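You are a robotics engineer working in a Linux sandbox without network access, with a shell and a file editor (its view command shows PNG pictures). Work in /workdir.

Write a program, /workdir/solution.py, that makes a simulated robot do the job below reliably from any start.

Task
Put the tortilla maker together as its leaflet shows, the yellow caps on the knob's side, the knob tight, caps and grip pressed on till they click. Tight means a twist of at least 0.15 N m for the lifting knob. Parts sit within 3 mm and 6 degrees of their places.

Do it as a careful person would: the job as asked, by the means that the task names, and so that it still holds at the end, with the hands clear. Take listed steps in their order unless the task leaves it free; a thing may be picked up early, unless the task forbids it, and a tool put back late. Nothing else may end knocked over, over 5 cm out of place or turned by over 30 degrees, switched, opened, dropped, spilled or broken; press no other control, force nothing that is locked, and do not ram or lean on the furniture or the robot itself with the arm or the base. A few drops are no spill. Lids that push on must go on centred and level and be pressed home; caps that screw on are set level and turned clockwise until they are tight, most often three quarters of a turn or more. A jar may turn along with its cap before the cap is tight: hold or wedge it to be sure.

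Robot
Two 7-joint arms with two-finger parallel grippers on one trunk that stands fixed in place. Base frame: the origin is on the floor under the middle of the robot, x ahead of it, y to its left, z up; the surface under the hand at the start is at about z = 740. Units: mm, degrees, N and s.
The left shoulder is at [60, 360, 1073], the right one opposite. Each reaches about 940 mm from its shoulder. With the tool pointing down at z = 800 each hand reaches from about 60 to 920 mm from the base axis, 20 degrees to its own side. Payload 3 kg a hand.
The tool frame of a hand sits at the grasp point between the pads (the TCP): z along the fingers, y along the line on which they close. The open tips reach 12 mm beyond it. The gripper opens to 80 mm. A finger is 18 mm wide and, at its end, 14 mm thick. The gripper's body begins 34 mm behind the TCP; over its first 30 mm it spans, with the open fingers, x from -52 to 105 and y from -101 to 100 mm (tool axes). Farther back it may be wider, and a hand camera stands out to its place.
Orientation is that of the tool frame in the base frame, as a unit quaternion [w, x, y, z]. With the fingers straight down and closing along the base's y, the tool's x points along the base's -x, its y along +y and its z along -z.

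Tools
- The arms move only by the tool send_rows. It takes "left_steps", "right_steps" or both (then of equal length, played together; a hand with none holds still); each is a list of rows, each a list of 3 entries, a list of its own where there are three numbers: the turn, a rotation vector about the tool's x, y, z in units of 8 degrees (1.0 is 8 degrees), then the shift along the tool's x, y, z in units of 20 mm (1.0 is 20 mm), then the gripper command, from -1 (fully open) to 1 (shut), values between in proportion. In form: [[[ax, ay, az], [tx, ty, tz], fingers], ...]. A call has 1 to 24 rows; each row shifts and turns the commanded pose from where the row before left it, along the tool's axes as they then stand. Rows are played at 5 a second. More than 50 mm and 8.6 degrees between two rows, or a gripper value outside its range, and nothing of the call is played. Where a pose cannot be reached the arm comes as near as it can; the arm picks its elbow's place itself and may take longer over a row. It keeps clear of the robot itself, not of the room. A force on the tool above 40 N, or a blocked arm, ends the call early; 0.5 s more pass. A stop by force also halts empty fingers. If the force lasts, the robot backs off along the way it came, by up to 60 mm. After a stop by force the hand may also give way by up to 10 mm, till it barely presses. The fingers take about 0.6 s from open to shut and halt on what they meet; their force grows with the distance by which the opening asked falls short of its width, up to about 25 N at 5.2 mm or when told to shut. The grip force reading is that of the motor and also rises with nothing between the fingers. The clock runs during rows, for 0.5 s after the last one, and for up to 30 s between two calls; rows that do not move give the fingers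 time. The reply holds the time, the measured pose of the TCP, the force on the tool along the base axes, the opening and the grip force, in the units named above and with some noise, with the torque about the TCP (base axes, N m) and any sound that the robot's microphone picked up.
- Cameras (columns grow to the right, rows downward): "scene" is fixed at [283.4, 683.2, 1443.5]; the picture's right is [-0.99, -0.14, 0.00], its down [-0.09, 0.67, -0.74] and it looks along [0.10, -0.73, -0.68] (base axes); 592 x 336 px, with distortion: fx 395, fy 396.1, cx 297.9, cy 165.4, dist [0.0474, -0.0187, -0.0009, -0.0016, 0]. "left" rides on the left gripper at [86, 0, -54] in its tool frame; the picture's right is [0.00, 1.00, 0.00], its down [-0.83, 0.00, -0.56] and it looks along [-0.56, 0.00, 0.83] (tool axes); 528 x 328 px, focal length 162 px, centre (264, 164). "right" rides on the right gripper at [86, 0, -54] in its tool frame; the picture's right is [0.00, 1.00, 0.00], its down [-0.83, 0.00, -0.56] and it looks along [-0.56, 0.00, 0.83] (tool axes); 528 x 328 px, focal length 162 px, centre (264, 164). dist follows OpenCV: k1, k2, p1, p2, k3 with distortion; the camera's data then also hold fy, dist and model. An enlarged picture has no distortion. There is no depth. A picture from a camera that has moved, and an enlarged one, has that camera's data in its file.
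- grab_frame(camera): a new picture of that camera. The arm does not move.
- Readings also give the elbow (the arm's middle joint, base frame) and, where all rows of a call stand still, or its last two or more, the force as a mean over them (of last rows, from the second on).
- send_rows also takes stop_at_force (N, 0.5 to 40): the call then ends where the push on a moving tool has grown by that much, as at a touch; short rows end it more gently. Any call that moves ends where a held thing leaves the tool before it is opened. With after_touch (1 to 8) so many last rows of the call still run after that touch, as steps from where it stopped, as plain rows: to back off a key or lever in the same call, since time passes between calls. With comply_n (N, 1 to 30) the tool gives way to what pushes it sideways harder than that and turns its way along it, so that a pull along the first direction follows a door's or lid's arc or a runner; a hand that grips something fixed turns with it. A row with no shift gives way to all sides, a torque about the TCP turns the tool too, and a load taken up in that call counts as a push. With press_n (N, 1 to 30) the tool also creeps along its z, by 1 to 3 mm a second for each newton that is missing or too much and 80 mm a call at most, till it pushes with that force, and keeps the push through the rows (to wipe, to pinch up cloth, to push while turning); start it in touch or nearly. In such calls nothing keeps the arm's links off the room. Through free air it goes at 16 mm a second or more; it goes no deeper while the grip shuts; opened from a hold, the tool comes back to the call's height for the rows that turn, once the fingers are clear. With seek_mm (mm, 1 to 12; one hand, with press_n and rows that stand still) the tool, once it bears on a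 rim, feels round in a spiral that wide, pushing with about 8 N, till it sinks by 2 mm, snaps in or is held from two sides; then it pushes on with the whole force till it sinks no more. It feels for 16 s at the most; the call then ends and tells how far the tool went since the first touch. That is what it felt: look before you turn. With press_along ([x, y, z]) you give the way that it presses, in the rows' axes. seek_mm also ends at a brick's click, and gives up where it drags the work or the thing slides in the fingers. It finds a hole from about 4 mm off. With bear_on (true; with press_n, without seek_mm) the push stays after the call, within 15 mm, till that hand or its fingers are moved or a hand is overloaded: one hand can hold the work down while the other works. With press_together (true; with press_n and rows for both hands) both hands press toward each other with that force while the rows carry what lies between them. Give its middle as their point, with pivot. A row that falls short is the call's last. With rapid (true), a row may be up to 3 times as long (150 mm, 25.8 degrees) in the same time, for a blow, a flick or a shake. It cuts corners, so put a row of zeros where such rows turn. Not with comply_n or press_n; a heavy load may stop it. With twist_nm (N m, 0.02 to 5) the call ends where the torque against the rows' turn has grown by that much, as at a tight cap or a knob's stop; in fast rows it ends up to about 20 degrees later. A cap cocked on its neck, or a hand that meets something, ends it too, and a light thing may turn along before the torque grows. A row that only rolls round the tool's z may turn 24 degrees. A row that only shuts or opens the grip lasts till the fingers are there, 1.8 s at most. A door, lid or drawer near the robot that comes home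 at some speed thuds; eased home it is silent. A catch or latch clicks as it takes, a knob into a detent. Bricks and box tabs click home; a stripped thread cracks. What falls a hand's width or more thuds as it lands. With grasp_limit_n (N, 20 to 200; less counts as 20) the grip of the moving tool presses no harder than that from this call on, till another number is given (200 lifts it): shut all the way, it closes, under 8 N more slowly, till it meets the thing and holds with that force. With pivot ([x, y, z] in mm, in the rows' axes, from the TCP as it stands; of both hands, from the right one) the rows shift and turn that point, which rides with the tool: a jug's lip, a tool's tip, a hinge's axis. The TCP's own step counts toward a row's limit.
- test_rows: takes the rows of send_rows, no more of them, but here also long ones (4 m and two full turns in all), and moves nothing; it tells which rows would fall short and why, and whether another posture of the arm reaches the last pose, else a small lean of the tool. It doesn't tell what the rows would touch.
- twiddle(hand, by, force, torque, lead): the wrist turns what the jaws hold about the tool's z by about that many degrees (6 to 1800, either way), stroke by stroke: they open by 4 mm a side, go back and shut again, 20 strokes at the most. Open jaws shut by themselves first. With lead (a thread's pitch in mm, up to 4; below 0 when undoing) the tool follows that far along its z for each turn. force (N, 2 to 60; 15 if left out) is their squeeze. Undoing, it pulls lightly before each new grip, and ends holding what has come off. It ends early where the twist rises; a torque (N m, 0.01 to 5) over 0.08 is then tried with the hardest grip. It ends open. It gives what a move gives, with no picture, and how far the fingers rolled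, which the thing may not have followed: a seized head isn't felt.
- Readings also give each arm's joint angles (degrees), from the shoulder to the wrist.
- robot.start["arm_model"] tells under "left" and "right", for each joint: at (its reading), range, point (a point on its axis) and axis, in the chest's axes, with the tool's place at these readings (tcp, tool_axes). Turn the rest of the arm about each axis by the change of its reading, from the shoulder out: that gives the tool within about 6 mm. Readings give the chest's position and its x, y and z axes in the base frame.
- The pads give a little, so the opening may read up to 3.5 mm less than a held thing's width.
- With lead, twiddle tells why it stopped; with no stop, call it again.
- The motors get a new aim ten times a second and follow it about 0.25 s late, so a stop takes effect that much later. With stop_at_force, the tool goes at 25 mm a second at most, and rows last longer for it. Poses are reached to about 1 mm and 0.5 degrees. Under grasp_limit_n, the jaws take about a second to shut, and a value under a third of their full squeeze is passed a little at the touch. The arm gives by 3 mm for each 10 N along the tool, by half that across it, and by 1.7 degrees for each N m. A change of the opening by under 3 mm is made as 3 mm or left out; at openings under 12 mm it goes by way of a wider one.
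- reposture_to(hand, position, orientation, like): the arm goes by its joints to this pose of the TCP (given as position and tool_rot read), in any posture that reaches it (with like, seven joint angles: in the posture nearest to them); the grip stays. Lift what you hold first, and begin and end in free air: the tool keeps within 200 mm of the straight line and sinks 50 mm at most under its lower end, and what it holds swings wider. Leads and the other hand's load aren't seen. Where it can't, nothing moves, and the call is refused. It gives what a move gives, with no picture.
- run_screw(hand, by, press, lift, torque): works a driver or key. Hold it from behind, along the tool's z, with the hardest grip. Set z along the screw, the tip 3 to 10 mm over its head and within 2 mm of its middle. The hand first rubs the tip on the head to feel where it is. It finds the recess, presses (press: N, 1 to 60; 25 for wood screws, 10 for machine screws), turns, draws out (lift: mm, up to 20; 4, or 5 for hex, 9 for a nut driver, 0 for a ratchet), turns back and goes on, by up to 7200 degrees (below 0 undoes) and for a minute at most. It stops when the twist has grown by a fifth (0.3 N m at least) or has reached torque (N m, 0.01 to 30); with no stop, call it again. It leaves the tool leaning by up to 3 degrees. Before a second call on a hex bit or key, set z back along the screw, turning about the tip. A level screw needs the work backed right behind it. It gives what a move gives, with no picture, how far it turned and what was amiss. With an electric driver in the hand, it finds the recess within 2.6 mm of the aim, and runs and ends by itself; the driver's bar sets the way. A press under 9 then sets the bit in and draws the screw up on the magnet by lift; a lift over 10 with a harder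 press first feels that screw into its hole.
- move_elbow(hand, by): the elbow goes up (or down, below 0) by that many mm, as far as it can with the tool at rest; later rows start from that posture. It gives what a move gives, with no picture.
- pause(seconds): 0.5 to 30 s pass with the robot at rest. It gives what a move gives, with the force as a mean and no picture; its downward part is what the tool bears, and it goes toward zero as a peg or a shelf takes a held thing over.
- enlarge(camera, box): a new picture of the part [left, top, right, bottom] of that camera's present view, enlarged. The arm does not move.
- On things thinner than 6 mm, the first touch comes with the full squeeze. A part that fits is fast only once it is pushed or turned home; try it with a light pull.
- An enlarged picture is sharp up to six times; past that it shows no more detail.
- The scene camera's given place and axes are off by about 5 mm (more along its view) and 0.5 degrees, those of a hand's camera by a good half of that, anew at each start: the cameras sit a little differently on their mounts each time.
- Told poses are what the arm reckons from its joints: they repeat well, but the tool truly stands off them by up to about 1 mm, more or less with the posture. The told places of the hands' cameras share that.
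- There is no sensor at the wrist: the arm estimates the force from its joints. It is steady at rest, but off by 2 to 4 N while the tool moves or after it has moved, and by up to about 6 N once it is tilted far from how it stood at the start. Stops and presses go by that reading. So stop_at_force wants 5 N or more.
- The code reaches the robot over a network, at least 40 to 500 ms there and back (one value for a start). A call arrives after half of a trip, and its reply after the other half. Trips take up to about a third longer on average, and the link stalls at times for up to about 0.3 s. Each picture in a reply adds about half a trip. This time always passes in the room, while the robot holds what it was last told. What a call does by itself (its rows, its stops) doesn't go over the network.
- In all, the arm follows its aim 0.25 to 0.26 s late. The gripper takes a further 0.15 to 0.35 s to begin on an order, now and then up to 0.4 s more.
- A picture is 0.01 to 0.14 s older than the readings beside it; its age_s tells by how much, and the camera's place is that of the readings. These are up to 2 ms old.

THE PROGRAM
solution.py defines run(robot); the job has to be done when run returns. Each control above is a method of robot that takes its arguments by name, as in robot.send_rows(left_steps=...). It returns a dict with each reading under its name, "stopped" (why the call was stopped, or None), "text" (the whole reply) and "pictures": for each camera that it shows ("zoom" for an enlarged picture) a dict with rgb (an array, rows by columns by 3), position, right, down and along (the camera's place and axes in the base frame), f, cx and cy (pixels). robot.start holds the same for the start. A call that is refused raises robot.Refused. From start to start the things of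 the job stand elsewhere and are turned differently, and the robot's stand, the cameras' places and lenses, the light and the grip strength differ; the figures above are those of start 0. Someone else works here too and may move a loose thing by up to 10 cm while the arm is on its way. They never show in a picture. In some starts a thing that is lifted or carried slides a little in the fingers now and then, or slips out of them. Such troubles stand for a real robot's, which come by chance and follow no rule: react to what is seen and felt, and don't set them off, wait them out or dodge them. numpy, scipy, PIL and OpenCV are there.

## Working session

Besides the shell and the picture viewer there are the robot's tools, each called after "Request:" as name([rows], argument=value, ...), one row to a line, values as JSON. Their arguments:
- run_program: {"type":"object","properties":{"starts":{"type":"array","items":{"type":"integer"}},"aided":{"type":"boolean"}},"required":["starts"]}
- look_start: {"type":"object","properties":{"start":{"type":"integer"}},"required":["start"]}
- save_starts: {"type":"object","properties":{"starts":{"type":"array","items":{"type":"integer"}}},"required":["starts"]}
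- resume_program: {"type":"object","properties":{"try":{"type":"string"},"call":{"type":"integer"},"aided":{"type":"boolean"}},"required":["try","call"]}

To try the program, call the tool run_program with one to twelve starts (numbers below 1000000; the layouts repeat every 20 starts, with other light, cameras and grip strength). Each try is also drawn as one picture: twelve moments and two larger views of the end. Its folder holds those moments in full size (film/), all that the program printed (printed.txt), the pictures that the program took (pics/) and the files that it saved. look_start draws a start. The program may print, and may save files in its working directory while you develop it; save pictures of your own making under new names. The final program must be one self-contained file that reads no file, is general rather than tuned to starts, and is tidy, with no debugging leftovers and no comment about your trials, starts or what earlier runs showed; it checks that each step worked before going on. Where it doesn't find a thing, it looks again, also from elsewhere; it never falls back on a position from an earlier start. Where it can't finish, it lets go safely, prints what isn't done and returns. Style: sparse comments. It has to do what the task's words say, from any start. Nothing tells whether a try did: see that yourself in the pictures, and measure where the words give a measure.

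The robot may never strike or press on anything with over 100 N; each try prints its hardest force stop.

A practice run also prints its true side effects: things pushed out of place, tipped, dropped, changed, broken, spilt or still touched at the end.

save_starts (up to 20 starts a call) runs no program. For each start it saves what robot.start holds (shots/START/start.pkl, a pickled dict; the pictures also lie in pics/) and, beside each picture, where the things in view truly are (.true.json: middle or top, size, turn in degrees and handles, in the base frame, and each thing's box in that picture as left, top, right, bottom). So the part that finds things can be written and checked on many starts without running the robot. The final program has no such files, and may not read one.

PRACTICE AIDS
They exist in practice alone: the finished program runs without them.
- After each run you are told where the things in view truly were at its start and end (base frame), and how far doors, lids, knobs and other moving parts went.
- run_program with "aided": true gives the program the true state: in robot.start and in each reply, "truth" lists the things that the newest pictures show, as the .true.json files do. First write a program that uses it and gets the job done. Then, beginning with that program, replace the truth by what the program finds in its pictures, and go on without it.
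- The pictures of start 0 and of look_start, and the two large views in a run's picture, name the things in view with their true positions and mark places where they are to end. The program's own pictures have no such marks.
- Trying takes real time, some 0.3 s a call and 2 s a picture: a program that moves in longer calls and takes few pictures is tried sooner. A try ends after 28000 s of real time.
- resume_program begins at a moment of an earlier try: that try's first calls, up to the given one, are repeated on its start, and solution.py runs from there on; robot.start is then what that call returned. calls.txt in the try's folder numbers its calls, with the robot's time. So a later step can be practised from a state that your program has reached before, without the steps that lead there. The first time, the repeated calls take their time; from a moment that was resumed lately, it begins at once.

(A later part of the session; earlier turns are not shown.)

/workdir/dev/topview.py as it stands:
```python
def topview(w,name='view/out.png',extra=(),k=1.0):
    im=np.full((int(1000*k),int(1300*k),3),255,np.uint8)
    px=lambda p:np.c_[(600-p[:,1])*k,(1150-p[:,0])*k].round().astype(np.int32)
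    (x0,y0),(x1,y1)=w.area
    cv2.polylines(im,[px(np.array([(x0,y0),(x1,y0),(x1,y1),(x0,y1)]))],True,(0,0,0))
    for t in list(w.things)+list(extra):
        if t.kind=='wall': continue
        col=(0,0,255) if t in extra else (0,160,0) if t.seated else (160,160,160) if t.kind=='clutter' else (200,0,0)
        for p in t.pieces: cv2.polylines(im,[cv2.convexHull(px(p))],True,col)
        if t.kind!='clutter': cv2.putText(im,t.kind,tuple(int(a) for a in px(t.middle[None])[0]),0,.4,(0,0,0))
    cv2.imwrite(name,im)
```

View /workdir/view/out.png

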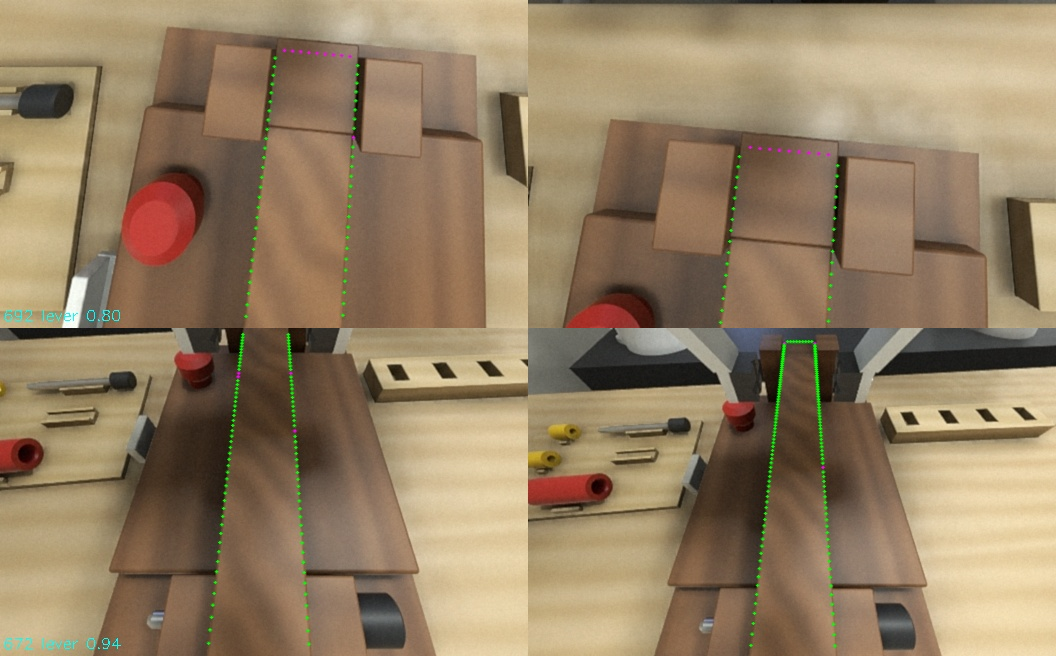

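```bash
cd /workdir && wc -l src/* && cat src/j_steps.py
```

```text
    97 src/a_geom.py
   134 src/b_shape.py
   148 src/c_parts.py
   184 src/d_vision.py
   224 src/e_find.py
    85 src/e_kin.py
   324 src/f_arm.py
   190 src/g_look.py
   164 src/h_plan.py
   237 src/i_skill.py
   476 src/j_steps.py
  2263 total
# ---------------------------------------------------------------- the leaflet's steps

ROLLS = [turn(X, a) for a in (0, -12, 12, -24, 24)]
HINGES = {"plate": (103, 57), "lever": (-103, 80)}
LEVELS = {"plate": 24, "lever": 69}
FAR_ENDS = {"plate": (55, -51, 0), "lever": (0, 155, 0)}
PUSH_FITS = {"cap": (18, 11.5), "grip": (60, 24)}  # length, and how far it goes over its mate
STUD = shift(55, -51, 44)


def fit_liner(world):
    grasp, seat = fetch(world, Task("liner", [shift(0, 0, 20)], 25 * Z))
    arm, thing = grasp.arm, grasp.arm.held
    align(arm, seat, 10 * Z)
    lower(arm, 9.5, 6)
    centre = arm.aim
    for corner in 1.4 * np.array([(1, 1, 0), (1, -1, 0), (-1, -1, 0), (-1, 1, 0), (0, 0, 0)]):  # its far edge may lie on the rim unfelt
        arm.line(shift(world.base.pose[:3, :3] @ corner) @ centre, 5, stop_at_force=10)
    release(arm, grasp.width)
    check_seat(arm, thing, seat, 2, 1.2)


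def fit_post(world, kind, y):
    holes = [shift(x, y, 8) for x in (-26, 26)]
    holes = [hole for hole in holes if all(distance(world.base.pose @ hole, t.pose) > 5 for t in world.assembly)]
    for hole in holes:
        if post := started(world, kind, hole, Z, 2):
            post.pose, post.seated = world.base.pose @ hole, True
            return
    grasp, seat = fetch(world, Task(kind, [hole @ twin for hole in holes for twin in twins(kind)], 36 * Z, (0, 0, 18)))
    arm, thing = grasp.arm, grasp.arm.held
    align(arm, seat, 20 * Z, (0, 0, 0))
    if advance(arm, -23 * Z, 7, 10) > 5:
        press(arm, -Z, 15, seek_mm=2)
    release(arm, grasp.width)
    check_seat(arm, thing, seat, 3.5)
    thing.pose = world.base.pose @ seat


def draw_base_near(world):
    """Draws the base toward the robot by a post, where its far end is out of easy reach."""
    way = min(world.base.pose[0, 3] - 630, world.base.points[:, 0].min() - world.area[0, 0])
    while way > 15 and min(t.clearance(world.base.points - (way + 5) * X) for t in world.around(world.assembly)) < 3:
        way -= 5
    if way <= 15:
        return
    post = min((t for t in world.assembly if "post" in t.kind), key=lambda t: t.pose[0, 3])
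    grasp = cheapest(picks(world, post), [shift(-way * X) @ post.pose], lambda g, goal: strain(g, goal, world.assembly))
    if not grasp:
        return
    close_on(post, grasp, loose=False)
    left = advance(grasp.arm, -way * X, 22, 25)
    world.carry(shift((left - way) * X))
    release(grasp.arm, grasp.width)
    grasp.arm.rest()
    see_base(world, [grasp.arm.look(world.base.points)])


def nudge(arm, goal):
    """A very small level move, repeated till the readings show it."""
    for _ in range(5):
        way, twist = (goal - arm.pose)[:3, 3] * (1, 1, 0), rotvec(goal @ inv(arm.pose))[2]
        way[np.abs(way) < 0.3] = 0
        if not way.any() and abs(twist) < 0.2:
            break
        arm.go(shift(arm.aim[:3, 3] + 0.7 * way) @ turn(Z, 0.8 * twist) @ shift(-arm.aim[:3, 3]) @ arm.aim, 15, stop_at_force=10)


def true_up(world, kind):
    """Sets the plate or the lever straight, with its hole in line with those of the posts."""
    thing, (y, z), seat = world.all(kind)[0], HINGES[kind], shift(LEVELS[kind] * Z)
    grasp = easiest(world, thing)
    arm, marks = grasp.arm, np.array([(0, y, 0), FAR_ENDS[kind]])
    arm.other.park()
    for rounds_left in range(4, -1, -1):
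        end = apply(world.base.pose, (0, y + 15 * np.sign(y), z + 15))
        peer(arm, end, world.base.middle)
        views = [arm.look(world.base.points), arm.look(near(end, 42))]
        see_base(world, views)
        start = world.base.pose @ seat @ shift((inv(world.base.pose) @ thing.pose)[:3, 3] * (1, 1, 0))
        thing.pose, score = refit(world, views, thing, FLAT, start=start)
        at_hinge, at_end = apply(inv(world.base.pose @ seat) @ thing.pose, marks) - marks
        log("true_up", thing.kind, score, at_hinge, at_end)  # DEV
        if abs(at_hinge[1]) < 0.5 and np.linalg.norm(at_end) < 1.2 or not rounds_left:
            break
        close_on(thing, dataclasses.replace(grasp, start=thing.pose), loose=False)
        along = (inv(thing.pose) @ arm.pose - grasp.tool)[1, 3]  # across, the fingers have centred the part
        nudge(arm, world.base.pose @ seat @ shift(along * Y) @ grasp.tool)
        release(arm, grasp.width)
        thing.pose = world.base.pose @ seat
    if score < 0.4 or np.linalg.norm([at_hinge, at_end], axis=1).max() > 2.8:
        raise Failed(f"the {kind} does not lie straight")


def fit_plate(world):
    """The plate only just fits between the posts, so it passes the tall ones at a distance and the short ones leaning on the tall."""
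    grasp, seat = fetch(world, Task("plate", [shift(LEVELS["plate"] * Z)], 90 * Z))
    arm, thing = grasp.arm, grasp.arm.held
    hover = lambda *offset: arm.go(world.base.pose @ shift(offset) @ seat @ inv(arm.hold), 12)
    align(arm, seat, 84 * Z, (0, 100, 30))
    for y, height in ((4.5, 84), (-2, 62)):
        hover(0, y, height)
        lower(arm, 22, 8)
    for x in (0, 1.8, -1.8, 3.4, -3.4):  # a bar that lands on a post tips the plate in the fingers, unfelt
        hover(x, -0.4, 37)
        advance(arm, -15 * Z, 8)
        arm.rest()
        see_held(arm)
        log("bar", x, apply(inv(world.base.pose @ seat) @ thing.pose, 100 * Y))  # DEV
        if apply(inv(world.base.pose @ seat) @ thing.pose, 100 * Y)[2] < 26:
            break
    else:
        raise Failed("the plate does not go between the posts")
    lower(arm, 16, 12)
    advance(arm, -9 * Z, 9, 10)
    release(arm, grasp.width)
    check_seat(arm, thing, seat, 6, 2)


def fit_lever(world):
    grasp, seat = fetch(world, Task("lever", [shift(LEVELS["lever"] * Z)], 43 * Z))
    arm, thing = grasp.arm, grasp.arm.held
    align(arm, seat, 35 * Z, (0, -103, 5))
    lower(arm, 29, 8)
    advance(arm, -9 * Z, 8, 10)
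    release(arm, grasp.width)
    check_seat(arm, thing, seat, 6, 2)


def thread_pin(arm, pin, seat):
    """Feeds the pin in short steps, following the base, and tries a little aside where it catches on a rim."""
    world = arm.world
    offset = (inv(world.base.pose) @ arm.aim @ arm.hold)[:3, 3] - seat[:3, 3]
    out, centre, catches = offset[0], offset * (0, 1, 1), 0

    def feed(out):
        arm.line(world.base.pose @ shift(out * X + centre + SPIRAL[catches]) @ seat @ inv(arm.hold), 10, stop_at_force=6)
        f, st, b = arm.read("force"), bool(world.state["stopped"]), world.base.pose  # DEV
        pin.pose = arm.pose @ arm.hold
        see_base(world, [arm.look(world.base.points)])
        rel = inv(world.base.pose @ shift(seat[:3, 3])) @ pin.pose  # DEV
        log("feed", out, catches, "head", rel[:3, 3], "F", f @ b[:3, :3], st, "base", apply(inv(b) @ world.base.pose, seat[:3, 3]) - seat[:3, 3], angle(b, world.base.pose))  # DEV
        return (inv(world.base.pose) @ pin.pose)[0, 3] - seat[0, 3]

    while catches < (len(SPIRAL) if out < -14 else 5):
        if catches:
            feed(out - 2.5)
        aim, hold = min(out + 6, 0.7), arm.hold
        out = feed(aim)
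        if arm.held and -64 < out < -58:
            see_held(arm)
            log("midway", angle(arm.hold, hold), (arm.hold - hold)[:3, 3])  # DEV
            if angle(arm.hold, hold) > 15:
                raise Failed("the pin has missed the hole")
            arm.hold = hold
        if out < aim - 3:
            catches += 1
        elif aim > 0:
            return
        else:
            centre, catches = 0.9 * (centre + SPIRAL[catches]), 0
    if out < -45:  # farther in, it is let go to find its own line
        raise Failed("the pin does not go through")


def nearest(world, point):
    """The fitted part that is closest to a point of the base."""
    return min((t for t in world.assembly if t.seated), key=lambda t: np.linalg.norm(t.middle - apply(world.base.pose, point)))


def post_anchor(world, side, y, z):
    post, hole = nearest(world, (26 * side, y, 45)), np.array([36 * side, y, z])
    return post, apply(inv(post.pose) @ world.base.pose, hole), hole


def fit_pin(world, hinge):
    y, z = HINGES[hinge]
    seat = shift(-54, y, z)
    if pin := started(world, "pin", seat, -X, 72):
        grasp = easiest(world, pin)
        close_on(pin, grasp, loose=False)
        grasp.arm.hold = inv(grasp.arm.aim) @ pin.pose
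    else:
        true_up(world, hinge)
        unseen = lambda grasp, goal: 5 * hides_tip(grasp.arm, inv(grasp.tool))
        grasp, seat = fetch(world, Task("pin", [seat @ roll for roll in ROLLS], -100 * X, extra=unseen))
        pin = grasp.arm.held
        align(grasp.arm, seat, -93 * X, (103, 0, 0), post_anchor(world, -1, y, z))
    thread_pin(grasp.arm, pin, seat)
    release(grasp.arm, grasp.width)
    check_seat(grasp.arm, pin, seat)


def best_stroke(arm, goal):
    """The yaw at which the hand best begins its clockwise strokes on the knob, and how long they can be."""
    knobs, yaws = arm.world.all("knob"), range(360, 0, -10)
    poses = [goal @ backed(pinch(GRASPS["knob"][0][0], yaw), 4) for yaw in yaws]
    rolls = [arm.chain.solve(T, passes=1)[0][6] if arm.effort(T, 28 + SLACK, knobs) < 12 else np.nan for T in poses]
    joined = np.abs(np.diff(rolls * 2)) < 25
    way, _, yaw = max((10 * int(np.cumprod(joined[k:k + 13]).sum()) - 20, -abs(np.nan_to_num(rolls[k]) + 55), yaws[k] - 10) for k in range(36))
    return yaw, way


def tighten(arm, turns):
    """Screws the knob down in strokes till the fingers feel a lasting twist against them."""
    world, top = arm.world, arm.aim
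    way = best_stroke(arm, world.base.pose @ STUD)[1]
    idle, felt = [arm.read("wrist_torque")[2]], [0.0]

    def roll(degrees, step, **options):
        path = between(arm.aim, backed(arm.aim, -degrees / 200) @ turn(Z, degrees), int(np.ceil(abs(degrees) / step)))
        world.play({arm: path}, **options)
        return arm.read("wrist_torque")[2] - np.mean(idle)

    for turned in np.arange(0, turns + 3, way / 360):
        if turned < turns - 1.5:
            roll(way, 22 if turned else 8, twist_nm=0.35)
        while turned >= turns - 1.5 and angle(arm.aim, top) < way - 20:
            felt.append(roll(15, 8))
            if felt[-1] > 0.2 or np.mean(felt[-2:]) > 0.13:
                twist = np.mean([roll(1.5, 1) for _ in range(8)])
                log("twist", turned, turns, np.array(felt[-3:]), twist, np.mean(idle))  # DEV
                if twist > 0.18:
                    return
        arm.fingers(28 + SLACK)
        roll(-angle(arm.aim, top), 22)
        top = backed(top, -way / 360 * (turned < turns))
        arm.go(top)
        idle.append(arm.read("wrist_torque")[2])
        arm.fingers(0)
        if not 24 < arm.gap < 30:
            break
    raise Failed("the knob does not get tight")


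def started(world, kind, seat, direction, reach):
    """The loose part, if any, that is on its way into the seat already."""
    for thing in world.loose(kind):
        offset = (inv(world.base.pose) @ thing.pose)[:3, 3] - seat[:3, 3]
        out = offset @ direction
        if -4 < out < reach and alike(kind, thing.pose, world.base.pose @ shift(out * direction) @ seat, 5, 15):
            return thing
    return None


def fit_knob(world):
    goal, plate = world.base.pose @ STUD, world.all("plate")[0]
    strokes = {arm: best_stroke(arm, goal) for arm in world.arms.values()}
    log("strokes", list(strokes.values()))  # DEV

    def begins_stroke(grasp, pose):
        yaw, way = strokes[grasp.arm]
        return way > 40 and angle(pose @ grasp.tool, goal @ pinch((0, 0, 0), yaw)) < 5

    if knob := started(world, "knob", STUD, Z, 9):
        arm = max(strokes, key=lambda a: strokes[a][1])
        close_on(knob, Grasp(arm, pinch((0, 0, 24), strokes[arm][0]), 28, 0, start=shift(knob.pose[:3, 3] - goal[:3, 3]) @ goal))
    else:
        grasp, seat = fetch(world, Task("knob", [STUD @ turn(Z, a) for a in range(0, 360, 10)], 30 * Z, filter=begins_stroke))
        arm, knob = grasp.arm, grasp.arm.held
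        align(arm, seat, 16 * Z, (0, 0, -5), (plate, (55, -51, 31), (55, -51, 55)))
        lower(arm, 13, 6, 5.5)
        knob.pose, arm.held = arm.pose @ arm.hold, None
    tighten(arm, knob.pose[2, 3] - (world.base.pose @ STUD)[2, 3])
    knob.pose = goal
    release(arm, 28)
    arm.rest()
    plate.pose = refit(world, [arm.look(plate.points)], plate, FLAT)[0]
    knob.pose = plate.pose @ raised(STUD, -LEVELS["plate"])
    check_seat(arm, knob, inv(world.base.pose) @ knob.pose, 3.5, 6)
    knob.pose = world.base.pose @ STUD


def best_prop(arm, point, direction, beside, tilts=(0, 15, 30, 42)):
    """The cost of pushing on a point with the side of the shut fingers, and the pose for it."""
    options = []
    for sense, tilt, roll in itertools.product((1, -1), tilts, span(30, 15)):
        T = shift(point) @ turn(direction, roll) @ pinch((0, 0, 0), heading(sense * direction), -sense * tilt)
        T = T @ shift(9 * sense, 0, -10 if tilt else -4)
        cost = arm.effort(shift(-5 * direction) @ T, 0, beside=beside) + ((tilt - 15) / 15) ** 2 + (roll / 20) ** 2
        if np.isfinite(cost):
            cost += arm.effort(raised(shift(-12 * direction) @ T, 40), 0, beside=beside)
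        options.append((cost, T))
    return min(options, key=lambda o: o[0])


def prop(arm, point, direction, **options):
    """Sets the shut fingers against a point."""
    cost, T = best_prop(arm, point, direction, arm.other.read("joint angles"), **options)
    if np.isinf(cost):
        raise Failed(f"no way for the {arm.side} hand to push")
    arm.fingers(0)
    arm.travel(shift(-12 * direction) @ T)
    advance(arm, 13 * direction, 6, 10)


def squeeze(arm, direction):
    """Presses both hands toward each other, harder and harder, till what lies between them snaps."""
    world, helper = arm.world, arm.other
    apart = distance(arm.pose, helper.pose)
    for _ in range(16):
        pushes = np.array([-arm.read("force"), helper.read("force")]) @ direction
        log("squeeze", pushes, apart - distance(arm.pose, helper.pose), arm.read("force"))  # DEV
        if "snap" in world.heard or pushes.min() > 29 or pushes.max() > 34 or distance(arm.pose, helper.pose) < apart - 12:
            break
        if SKIP and arm.gap > 5 and pushes.min() > 6: break  # DEV
        uneven = np.clip(0.15 * (pushes[1] - pushes[0]), -1.5, 1.5)
        world.play({hand: between(hand.aim, shift((step + uneven) * direction) @ hand.aim, 2) for hand, step in ((arm, 1.8), (helper, -1.8))})
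    world.play({hand: between(hand.aim, hand.pose, 5) for hand in (arm, helper)})


def withdraw(arm, direction):
    arm.go(shift(-8 * direction) @ arm.aim, 30)
    arm.go(raised(shift(-12 * direction) @ arm.aim, 45), 80)


def push_fit(world, kind, seat, anchor, mate, back):
    """Slides a cap or the grip onto its mate and presses it home, while the other hand backs the mate."""
    length, depth = PUSH_FITS[kind]
    out, costs = seat[:3, 0], {}
    inward = -world.base.pose[:3, :3] @ out
    if any(t.seated and distance(t.pose, world.base.pose @ seat) < 8 for t in world.all(kind)):
        return

    def backing(grasp, goal):
        q = grasp.arm.chain.solve(goal @ grasp.tool)[0]
        key = (grasp.arm, *np.round(q / 10))
        if key not in costs:
            costs[key] = best_prop(grasp.arm.other, apply(mate.pose, back), -inward, q)[0]
        return costs[key]

    world.heard = ""
    if thing := started(world, kind, seat, out, depth - 3):
        grasp = easiest(world, thing, backing)
        arm = grasp.arm
        close_on(thing, grasp, loose=False)
        arm.hold = inv(arm.aim) @ thing.pose
        prop(arm.other, apply(mate.pose, back), -inward)
    else:
        grasp, seat = fetch(world, Task(kind, [seat @ roll for roll in ROLLS], (depth + 20) * out, extra=backing))
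        arm, thing = grasp.arm, grasp.arm.held
        prop(arm.other, apply(mate.pose, back), -inward)
        align(arm, seat, (depth + 12) * out, (-8, 0, 0), anchor)
        slide_on(arm, inward, depth)
    thing.pose, arm.held = arm.pose @ arm.hold, None
    squeeze(arm, inward)
    thing.pose, thing.seated = world.base.pose @ seat, "snap" in world.heard
    release(arm, grasp.width)
    if not thing.seated:
        prop(arm, apply(thing.pose, (length + 2) * X), inward, tilts=[0])
        squeeze(arm, inward)
        thing.seated = "snap" in world.heard
        withdraw(arm, inward)
    withdraw(arm.other, -inward)
    arm.other.park()
    if not thing.seated:
        raise Failed(f"the {kind} did not click")
    arm.rest()
    see_base(world, [arm.look(world.base.points)])


def slide_on(arm, inward, depth):
    """From 12 mm before the mate's end, slides the held part over it, trying a little aside where it catches."""
    start, axes, backed_at = shift(9 * inward) @ arm.aim, (arm.aim @ arm.hold)[:3, :3], arm.other.pose
    for aside in 1.8 * SPIRAL:
        arm.go(shift(axes @ aside) @ start, 15)
        left = advance(arm, (depth + 0.5) * inward, 7, 8) + (arm.other.pose - backed_at)[:3, 3] @ inward
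        if left < depth / 2 - 2:
            return
    raise Failed(f"the {arm.held.kind} does not go on")


def fit_cap(world, hinge):
    y, z = HINGES[hinge]
    push_fit(world, "cap", shift(37.5, y, z), post_anchor(world, 1, y, z), nearest(world, (-3, y, z)), (0, 0, 0))


def fit_grip(world):
    lever = world.all("lever")[0]
    push_fit(world, "grip", shift(0, 125, 80) @ turn(Z, 90), (lever, (0, 149, 11), (0, 149, 80)), lever, (0, -118, 11))


def get_ready(world):
    for arm in world.arms.values():
        arm.park()
        arm.calibrate()
    survey(world, afresh=True)


TRIES = 10
STEPS = [
    ("finding the parts", get_ready),
    ("the liner", fit_liner),
    ("the first short post", fit_post, "short post", 103),
    ("drawing the base into reach", draw_base_near),
    ("the second short post", fit_post, "short post", 103),
    ("the first tall post", fit_post, "tall post", -103), ("the second tall post", fit_post, "tall post", -103),
    ("drawing the base into reach", draw_base_near),
    ("the plate", fit_plate), ("the plate's pin", fit_pin, "plate"),
    ("the knob", fit_knob), ("straightening the plate", true_up, "plate"),
    ("the lever", fit_lever), ("the lever's pin", fit_pin, "lever"),
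    ("the first cap", fit_cap, "plate"), ("the second cap", fit_cap, "lever"),
    ("the grip", fit_grip), ("straightening the lever", true_up, "lever"),
]


def put_away(arm):
    """Draws a held part back from the work and lays it on the table."""
    world, thing = arm.world, arm.held
    if arm.entry is not None and arm.line(arm.entry, 15, stop_at_force=7):
        return release(arm, arm.gap)
    grasp = Grasp(arm, inv(arm.hold), arm.gap, 0, goal=arm.origin)
    try:
        return set_down(arm, plan_stopover(world, None, thing, [grasp]) or grasp)
    except Failed:
        log("put_away", traceback.format_exc())  # DEV
        if not arm.held:
            raise
    spot = (free_spots(world, thing) + [apply(arm.origin, thing.shape.middle)])[0]
    arm.travel(shift(*(spot - arm.aim[:3, 3])[:2], TABLE + min(thing.shape.size + 20, 150) - arm.aim[2, 3]) @ arm.aim)
    advance(arm, (TABLE + 14 - arm.aim[2, 3]) * Z, 6, 15)
    return release(arm, arm.gap)


def retire(arm):
    if arm.held:
        put_away(arm)
    arm.park()


def clear_hands(world):
    """Frees both hands and takes them away from the work."""
    first, second = sorted(world.arms.values(), key=lambda a: a.held is not None)
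    for arm in (first, second):
        arm.line(arm.pose, 30)
        if not arm.held and arm.room(arm.pose) < 14:
            release(arm, arm.gap if arm.opening == 0 and arm.gap > 3 else arm.opening - SLACK)
    try:
        retire(first)
    finally:
        retire(second)


def persist(world, step, *arguments):
    """Tries a step several times, clearing the hands and looking over the table anew in between."""
    for attempt in range(TRIES):
        try:
            if attempt:
                clear_hands(world)
            if attempt and step is not get_ready:
                survey(world)
            return step(world, *arguments)
        except (Failed, world.robot.Refused) as error:
            trouble = error
            failed(world, error, attempt)  # DEV
    raise Failed(str(trouble))


def run(robot):
    robot = dev_robot(robot)  # DEV
    world, todo = World(robot), list(STEPS)
    todo = dev_restore(world)  # DEV
    try:
        while todo:
            checkpoint(world, len(STEPS) - len(todo))  # DEV
            persist(world, *todo[0][1:])
            todo.pop(0)
    except Failed as error:
        print(f"Stopped, because {error}. Not done: {', '.join(step[0] for step in todo)}.")
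    for _ in range(3):
        try:
            return clear_hands(world)
        except (Failed, robot.Refused) as error:
            print(f"The hands are not clear yet: {error}.")
```

```bash
cd /workdir && cat src/g_look.py && cat dev/off.py
```

```text
# ---------------------------------------------------------------- looking

TILES = [(x, y, x + 0.5, y + 0.5) for x in (0, 0.5) for y in (0, 0.4)]
FLAT = (3, 3, 0, 0, 0, 3)  # the freedom of a thing that slides on a level surface
STUBBY = ("short post", "tall post", "cap", "knob")
WANTED = [["leaflet"], ["base"], ["liner"], ["plate"], ["lever"], ["holder"], ["rest"],
          ["tall post", "short post"] * 2, ["grip"], ["knob"], ["cap"] * 2, ["pin"] * 2]


def scan(arm, sway):
    """Pictures of this arm's half of the table."""
    views = []
    for far, y in ((False, 370), (False, 110), (True, 110), (True, 370)):
        x = np.clip(table_area(views)[0, 0] + 330, 540, 700) if far else 400
        arm.travel(pinch((x - sway, (y - sway) * SIDE[arm.side], TABLE + 320), 0, 12))
        arm.rest()
        views += [arm.look(box=box) for box in TILES]
        if arm.tint is None and len(views) > len(TILES):
            arm.tint = table_tint(views)
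            for view in views:
                view.tint = arm.tint
    arm.park()
    return views


def identify(world, views, groups, levels=(0,)):
    """Adds the things that are missing from the world, where the views show them."""
    for group in groups:
        while missing := [k for k in dict.fromkeys(group) if len(world.all(k)) < group.count(k)]:
            thing, score = max((search(views, k, world.around(), world.area, levels) for k in missing), key=lambda r: r[1])
            log("found", missing, thing and thing.kind, thing and thing.middle, score)  # DEV
            if score < 0.42:
                break
            world.things.append(thing)
            if (level := grounded(thing)) is not None:
                thing.pose = level
            if thing.kind == "leaflet":
                world.area[1, 0] = min(1020, thing.pose[0, 3] + 90)
            if thing.kind == "rest":
                world.things += [Thing(kind, thing.pose @ T) for kind, T in ON_REST if not world.all(kind)]


def above(arm, point, height):
    """Poses that put the camera straight above a point."""
    return [pinch(point + height * Z, yaw, 20) @ shift(-arm.mount[:3, 3]) for yaw in range(0, 360, 30)]


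def sight_in(arm, views):
    """Corrects the camera's aim, and these views of it, by looking at the base from all round."""
    base, around = arm.world.base, []
    poses = [T for T in above(arm, base.middle - 40 * X, 290)[::2] if arm.effort(T, arm.opening) < 9]
    for T in sorted(poses, key=lambda T: arm.chain.solve(T)[0][6]):
        arm.travel(T)
        arm.rest()
        around.append(arm.look(base.points))
    arm.park()
    arm.fit_mount(around + sharpest(views, base, 4), base)
    for view in views + around:
        view.pose = view.hand.pose @ arm.mount
    return around


def find_base(world, scans):
    views = sum(scans.values(), [])
    world.area = table_area(views) + [(8, 8), (0, 0)]
    world.things = [Thing("wall", shift(0, world.area[0, 1], 0), Shape().block((-400, -300, 0), (1500, -33, 2000), 2000))]
    identify(world, views, WANTED[:2])
    if not world.all("base"):
        raise Failed("the base is nowhere to be seen")
    views = [view for arm, own_views in scans.items() for view in sight_in(arm, own_views)]
    follow_base(world, views)
    sides = [support(views, notch_shape(), world.base.pose @ turn(Z, a), tolerance=1.5) for a in (0, 180)]
    log("notch", sides)  # DEV
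    if abs(sides[0] - sides[1]) < 0.2:
        raise Failed("the base's notch is nowhere to be seen")
    world.base.pose = world.base.pose @ turn(Z, 180 * np.argmax(sides))


def survey(world, afresh=False):
    """Looks over the whole table and brings what is known of it up to date."""
    for arm in world.arms.values():
        arm.park()
    sway = next(world.sways)
    scans = {arm: scan(arm, sway) for arm in world.arms.values()}
    views = sum(scans.values(), [])
    world.things = [t for t in world.things if t.kind != "clutter"]
    if afresh:
        find_base(world, scans)
    dump_views(world, views)  # DEV
    forget_moved(world, views)
    follow_base(world, views)
    identify(world, views, WANTED)
    identify(world, views, WANTED, (6, 22, 44, 64))
    world.things += clutter(views, world.around(), world.area)


def is_there(views, thing, known):
    """False where the views show other colours in the thing's place."""
    points = thing.points[::3]
    points = points + 0.3 * (points.mean(0) - points) if thing.kind != "pin" else apply(thing.pose, np.outer(span(5, 1) + 9, X))
    screens, seen = screens_for(thing, known), []
    for view in views:
        uv = view.project(points)
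        shown = view.inside(uv) & ~hidden(points, view.pose[:3, 3], view.screens, 4) & ~hidden(points, view.pose[:3, 3], screens)
        if shown.any():
            seen += view.mask(COLOUR[thing.kind])[tuple(uv[shown].round().astype(int).T[::-1])].tolist()
    return len(seen) < len(points) / 2 or np.mean(seen) > 0.6


def forget_moved(world, views, centre=None):
    parts = [t for t in world.around() if t.kind in GRASPS and not t.seated]
    gone = [t for t in parts if (centre is None or np.linalg.norm(t.middle - centre) < 260) and not is_there(views, t, world.around())]
    world.things = [t for t in world.things if t not in gone]
    log("gone", [t.kind for t in gone]) if gone else None  # DEV
    return gone


def joined(things):
    """One shape for things that move together, in the frame of the first."""
    whole = Shape()
    for thing in things:
        whole.join(thing.shape, inv(things[0].pose) @ thing.pose)
    return Thing(things[0].kind, things[0].pose, whole)


def follow_base(world, views):
    """Finds the base again, with all that is fitted to it, wherever it has been shifted."""
    whole = joined(world.assembly)
    views, sigma = sharpest(views, whole, 8), (8, 8, 0, 0, 0, 8)
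    T, score = fit(views, whole.shape, whole.pose, sigma, (6, 3, 1.5))
    if score < 0.6:
        moves = moves_about(shift(whole.middle), span(112, 8), span(112, 8), 0, 0, 0, span(44, 4))
        for move in moves[np.argsort(-sweep(views, whole.shape, whole.pose, moves, 4))[:8]]:
            T, score = max((T, score), fit(views, whole.shape, move @ whole.pose, sigma, (8, 5, 3, 1.5)), key=lambda r: r[1])
    log("follow_base", score, distance(T, whole.pose), angle(T, whole.pose))  # DEV
    if score < 0.35:
        raise Failed("the base is nowhere to be seen")
    world.carry(T @ inv(whole.pose))


def peer(arm, point, also):
    """Brings the camera straight above a point, if it can without the fingers hiding another one."""
    hiding = lambda T: max(0, -T[:2, 0] @ unit((also - point)[:2]) - 0.5)
    arm.travel(min(above(arm, point, 130), key=lambda T: arm.effort(T, arm.opening) + angle(T, arm.aim) / 90 + 6 * hiding(T)))
    arm.rest()


def near(point, reach):
    return point + reach * np.vstack([np.eye(3), -np.eye(3)])


def refit(world, views, thing, sigma, axes=None, start=None, known=None):
    """The thing's pose in close views, and how well they bear it out."""
    screens, reaches = screens_for(thing, known or world.things), (3, 1.5, 0.8, 0.5)
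    start = thing.pose if start is None else start
    T, score = fit(views, thing.shape, start, sigma, reaches, screens, axes)
    if score < 0.7:
        wider = fit(views, thing.shape, start, 2 * np.array(sigma), (9, 6, 4) + reaches, screens, axes)
        T, score = max((T, score), wider, key=lambda r: r[1])
    show(world, views, thing, T, score, screens)  # DEV
    return T, score


def hides_tip(arm, hold):
    """Whether the hand hides the tip of a pin from its own camera."""
    return hidden(apply(hold, [(101, 0, 0)]), arm.mount[:3, 3], hand_shape(18).solids[:7])[0]


def see_held(arm, views=None):
    """Measures how the part sits in the fingers. Its tilt is only taken up where it has clearly changed."""
    world, thing, freedom = arm.world, arm.held, (3, 1, 3, 1, 5, 1)
    views = views or [arm.look(apply(arm.pose @ arm.hold, thing.shape.skin))]
    tool = views[-1].hand.pose
    thing.pose = tool @ arm.hold
    T, score = refit(world, views, thing, freedom, tool)
    if score < 0.7:
        wide = views + [arm.look(np.vstack([near(point, 25) for point in thing.points[::9]]))]
        moves = moves_about(tool, span(14, 2), 0, span(14, 2), 0, span(60, 3), 0)
        best = moves[np.argsort(-sweep(wide, thing.shape, thing.pose, moves, 1))[:3]]
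        T, score = max([(T, score)] + [refit(world, wide, thing, freedom, tool, move @ thing.pose) for move in best], key=lambda r: r[1])
    if score < 0.45:
        raise Failed(f"the {thing.kind} does not sit in the fingers as it should")
    if thing.kind in STUBBY and angle(T, thing.pose) < 3:
        T = refit(world, views, thing, (3, 1, 3, 0, 0, 0), tool, shift(T[:3, 3] - thing.pose[:3, 3]) @ thing.pose)[0]
    if thing.kind == "pin" and hides_tip(arm, arm.hold):
        log("blind", score, refit(world, views, thing, (1, 1, 3, 0, 0, 1), tool)[1], angle(T, thing.pose))  # DEV
        T = max((T, score - 0.08), refit(world, views, thing, (1, 1, 3, 0, 0, 1), tool), key=lambda r: r[1])[0]
    thing.pose, arm.hold = T, inv(tool) @ T


import glob
for f in sorted(glob.glob('/workdir/src/*.py'))+['/workdir/dev/devtools.py']: exec(compile(open(f).read(),f,'exec'))
class Fake:
    start={}; Refused=Exception; n=0; clock=0; t0=time.time()
SPY=Fake()
def log(*a): print(*a)
def show(*a): pass
def load(run,k): return restore(Fake(),f'/workdir/runs/{run}/cp_{k}.pkl')
def load(run,k):
    global CP
    d=pickle.load(open(f'/workdir/runs/{run}/cp_{k}.pkl','rb')); CP=((run,k),d); r=Fake(); r.start=d['start']
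    w=World(r); dev_restore(w); return w
_load=load
def load(run,k):
    w=_load(run,k) if not isinstance(k,str) else None
    if w is None:
        global CP
        d=pickle.load(open(f'/workdir/runs/{run}/cp_{k}.pkl','rb')); CP=((run,0),d); r=Fake(); r.start=d['start']; w=World(r); dev_restore(w)
    d=CP[1]; w.state.update(d.get('state',{}))
    for h,(i,hold,e) in d.get('held',{}).items(): a=w.arms[h]; a.held,a.hold,a.entry=w.things[i],hold,e
    return w
def why(arm,q0,q1):
    w=arm.world; worst={}
    for q in np.linspace(q0,q1,30):
        T=arm.chain.forward(q)[0]
        for t in w.around():
            for n,c in (('hand',t.clearance(apply(T,hand_shape(round(arm.gap)).skin))),('links',t.clearance(*arm.links(q))),('held',t.clearance(apply(T@arm.hold,arm.held.shape.skin)) if arm.held else 99)):
                if c<14: worst[n,t.kind]=round(min(c,worst.get((n,t.kind),99)))
        c=arm.apart(q,arm.other.read('joint angles'))
        if c<14: worst['arm']=round(min(c,worst.get('arm',99)))
    return worst
exec(open('/workdir/dev/topview.py').read())
def load_views(path):
    d=pickle.load(open(path,'rb')); out=[]
    for p in d['views']:
        v=View(dict(rgb=cv2.imdecode(p['png'],1),f=p['f'],cx=p['c'][0],cy=p['c'][1]),p['pose'],Thing('hand',p['tool'],hand_shape(p['gap']))); v.tint=p['tint']; out.append(v)
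    return out,unpack_things(d['things']),d['area']
def sheet(ims,cols=3,name='out'):
    ims=list(ims)
    while len(ims)%cols: ims.append(np.zeros_like(ims[0]))
    cv2.imwrite(f'/workdir/view/{name}.png',np.vstack([np.hstack(ims[i:i+cols]) for i in range(0,len(ims),cols)]))
def reason(arm,T,opening,ignore=()):
    w=arm.world; q,cost=arm.chain.solve(T,passes=1)
    if q is None: return 'ik'
    if arm.apart(q,arm.other.home_joints)<15: return 'apart'
    pieces=hand_shape(round(opening)).pieces; c,s=arm.links(q)
    for n,p,r in (('fing',apply(T,np.vstack(pieces[:6])),0),('body',apply(T,np.vstack(pieces[6:])),2),('wrist',c[:3],s[:3]+10),('fore',c[3:-1],s[3:-1]+10),('elbow',c[-1:],s[-1:]+10)):
        if (p[:,2]-r).min()-TABLE<.8: return n+'-table'
        for t in w.around(ignore):
            if (d:=t.clearance(p,r))<.8: return f'{n}-{t.kind[:5]}{d:.0f}'
    return f'{arm.effort(T,opening,ignore):.0f}'
def table(w,thing,pose=None,way=3,ignore=(),k=0):
    pose=max(same_poses(thing),key=lambda T:T[2,2]) if pose is None else pose
    point,widths,pitches=GRASPS[thing.kind]; point=point[k]
    for arm in w.arms.values():
        for yaw,width in widths.items():
            o=[]
            for p in pitches:
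                T=pose@backed(pinch(point,yaw,p),way)
                if T[2,2]<=-.45 and abs(T[2,1])<=.55: o.append(f'{p:.0f}:'+reason(arm,T,width+8,ignore))
            if o: print(' ',arm.side[0],yaw,' '.join(o))
def shot(run,n,w=None):
    """View of call n of a run (uses the calibrated mounts of w)"""
    import json
    w=w or load(run,1); raw=open(f'/workdir/runs/{run}/raw.txt').read(); i=raw.index(f'#{n} enlarge'); side='left' if "'left'" in raw[i:i+45] else 'right'
    first=int(re.match(r'#(\d+)',raw).group(1)); off=0
    gap=float(re.findall(side+r'_finger_gap: ([\d.]+)',raw[:i])[-1]); a=w.arms[side]
    f=sorted(glob.glob(f'/workdir/runs/{run}/pics/*_zoom.png'),key=lambda f:int(f.split('/')[-1].split('_')[0]))[len(re.findall(r'^#\d+ enlarge',raw[:i],re.M))][:-4]; p=json.load(open(f+'.json')); p['rgb']=cv2.imread(f+'.png')[:,:,::-1].copy()
    tool=told_pose(p)@inv(a.told_mount); v=View(p,tool@a.mount,Thing('hand',tool,hand_shape(round(gap)))); v.tint=a.tint; return v
```

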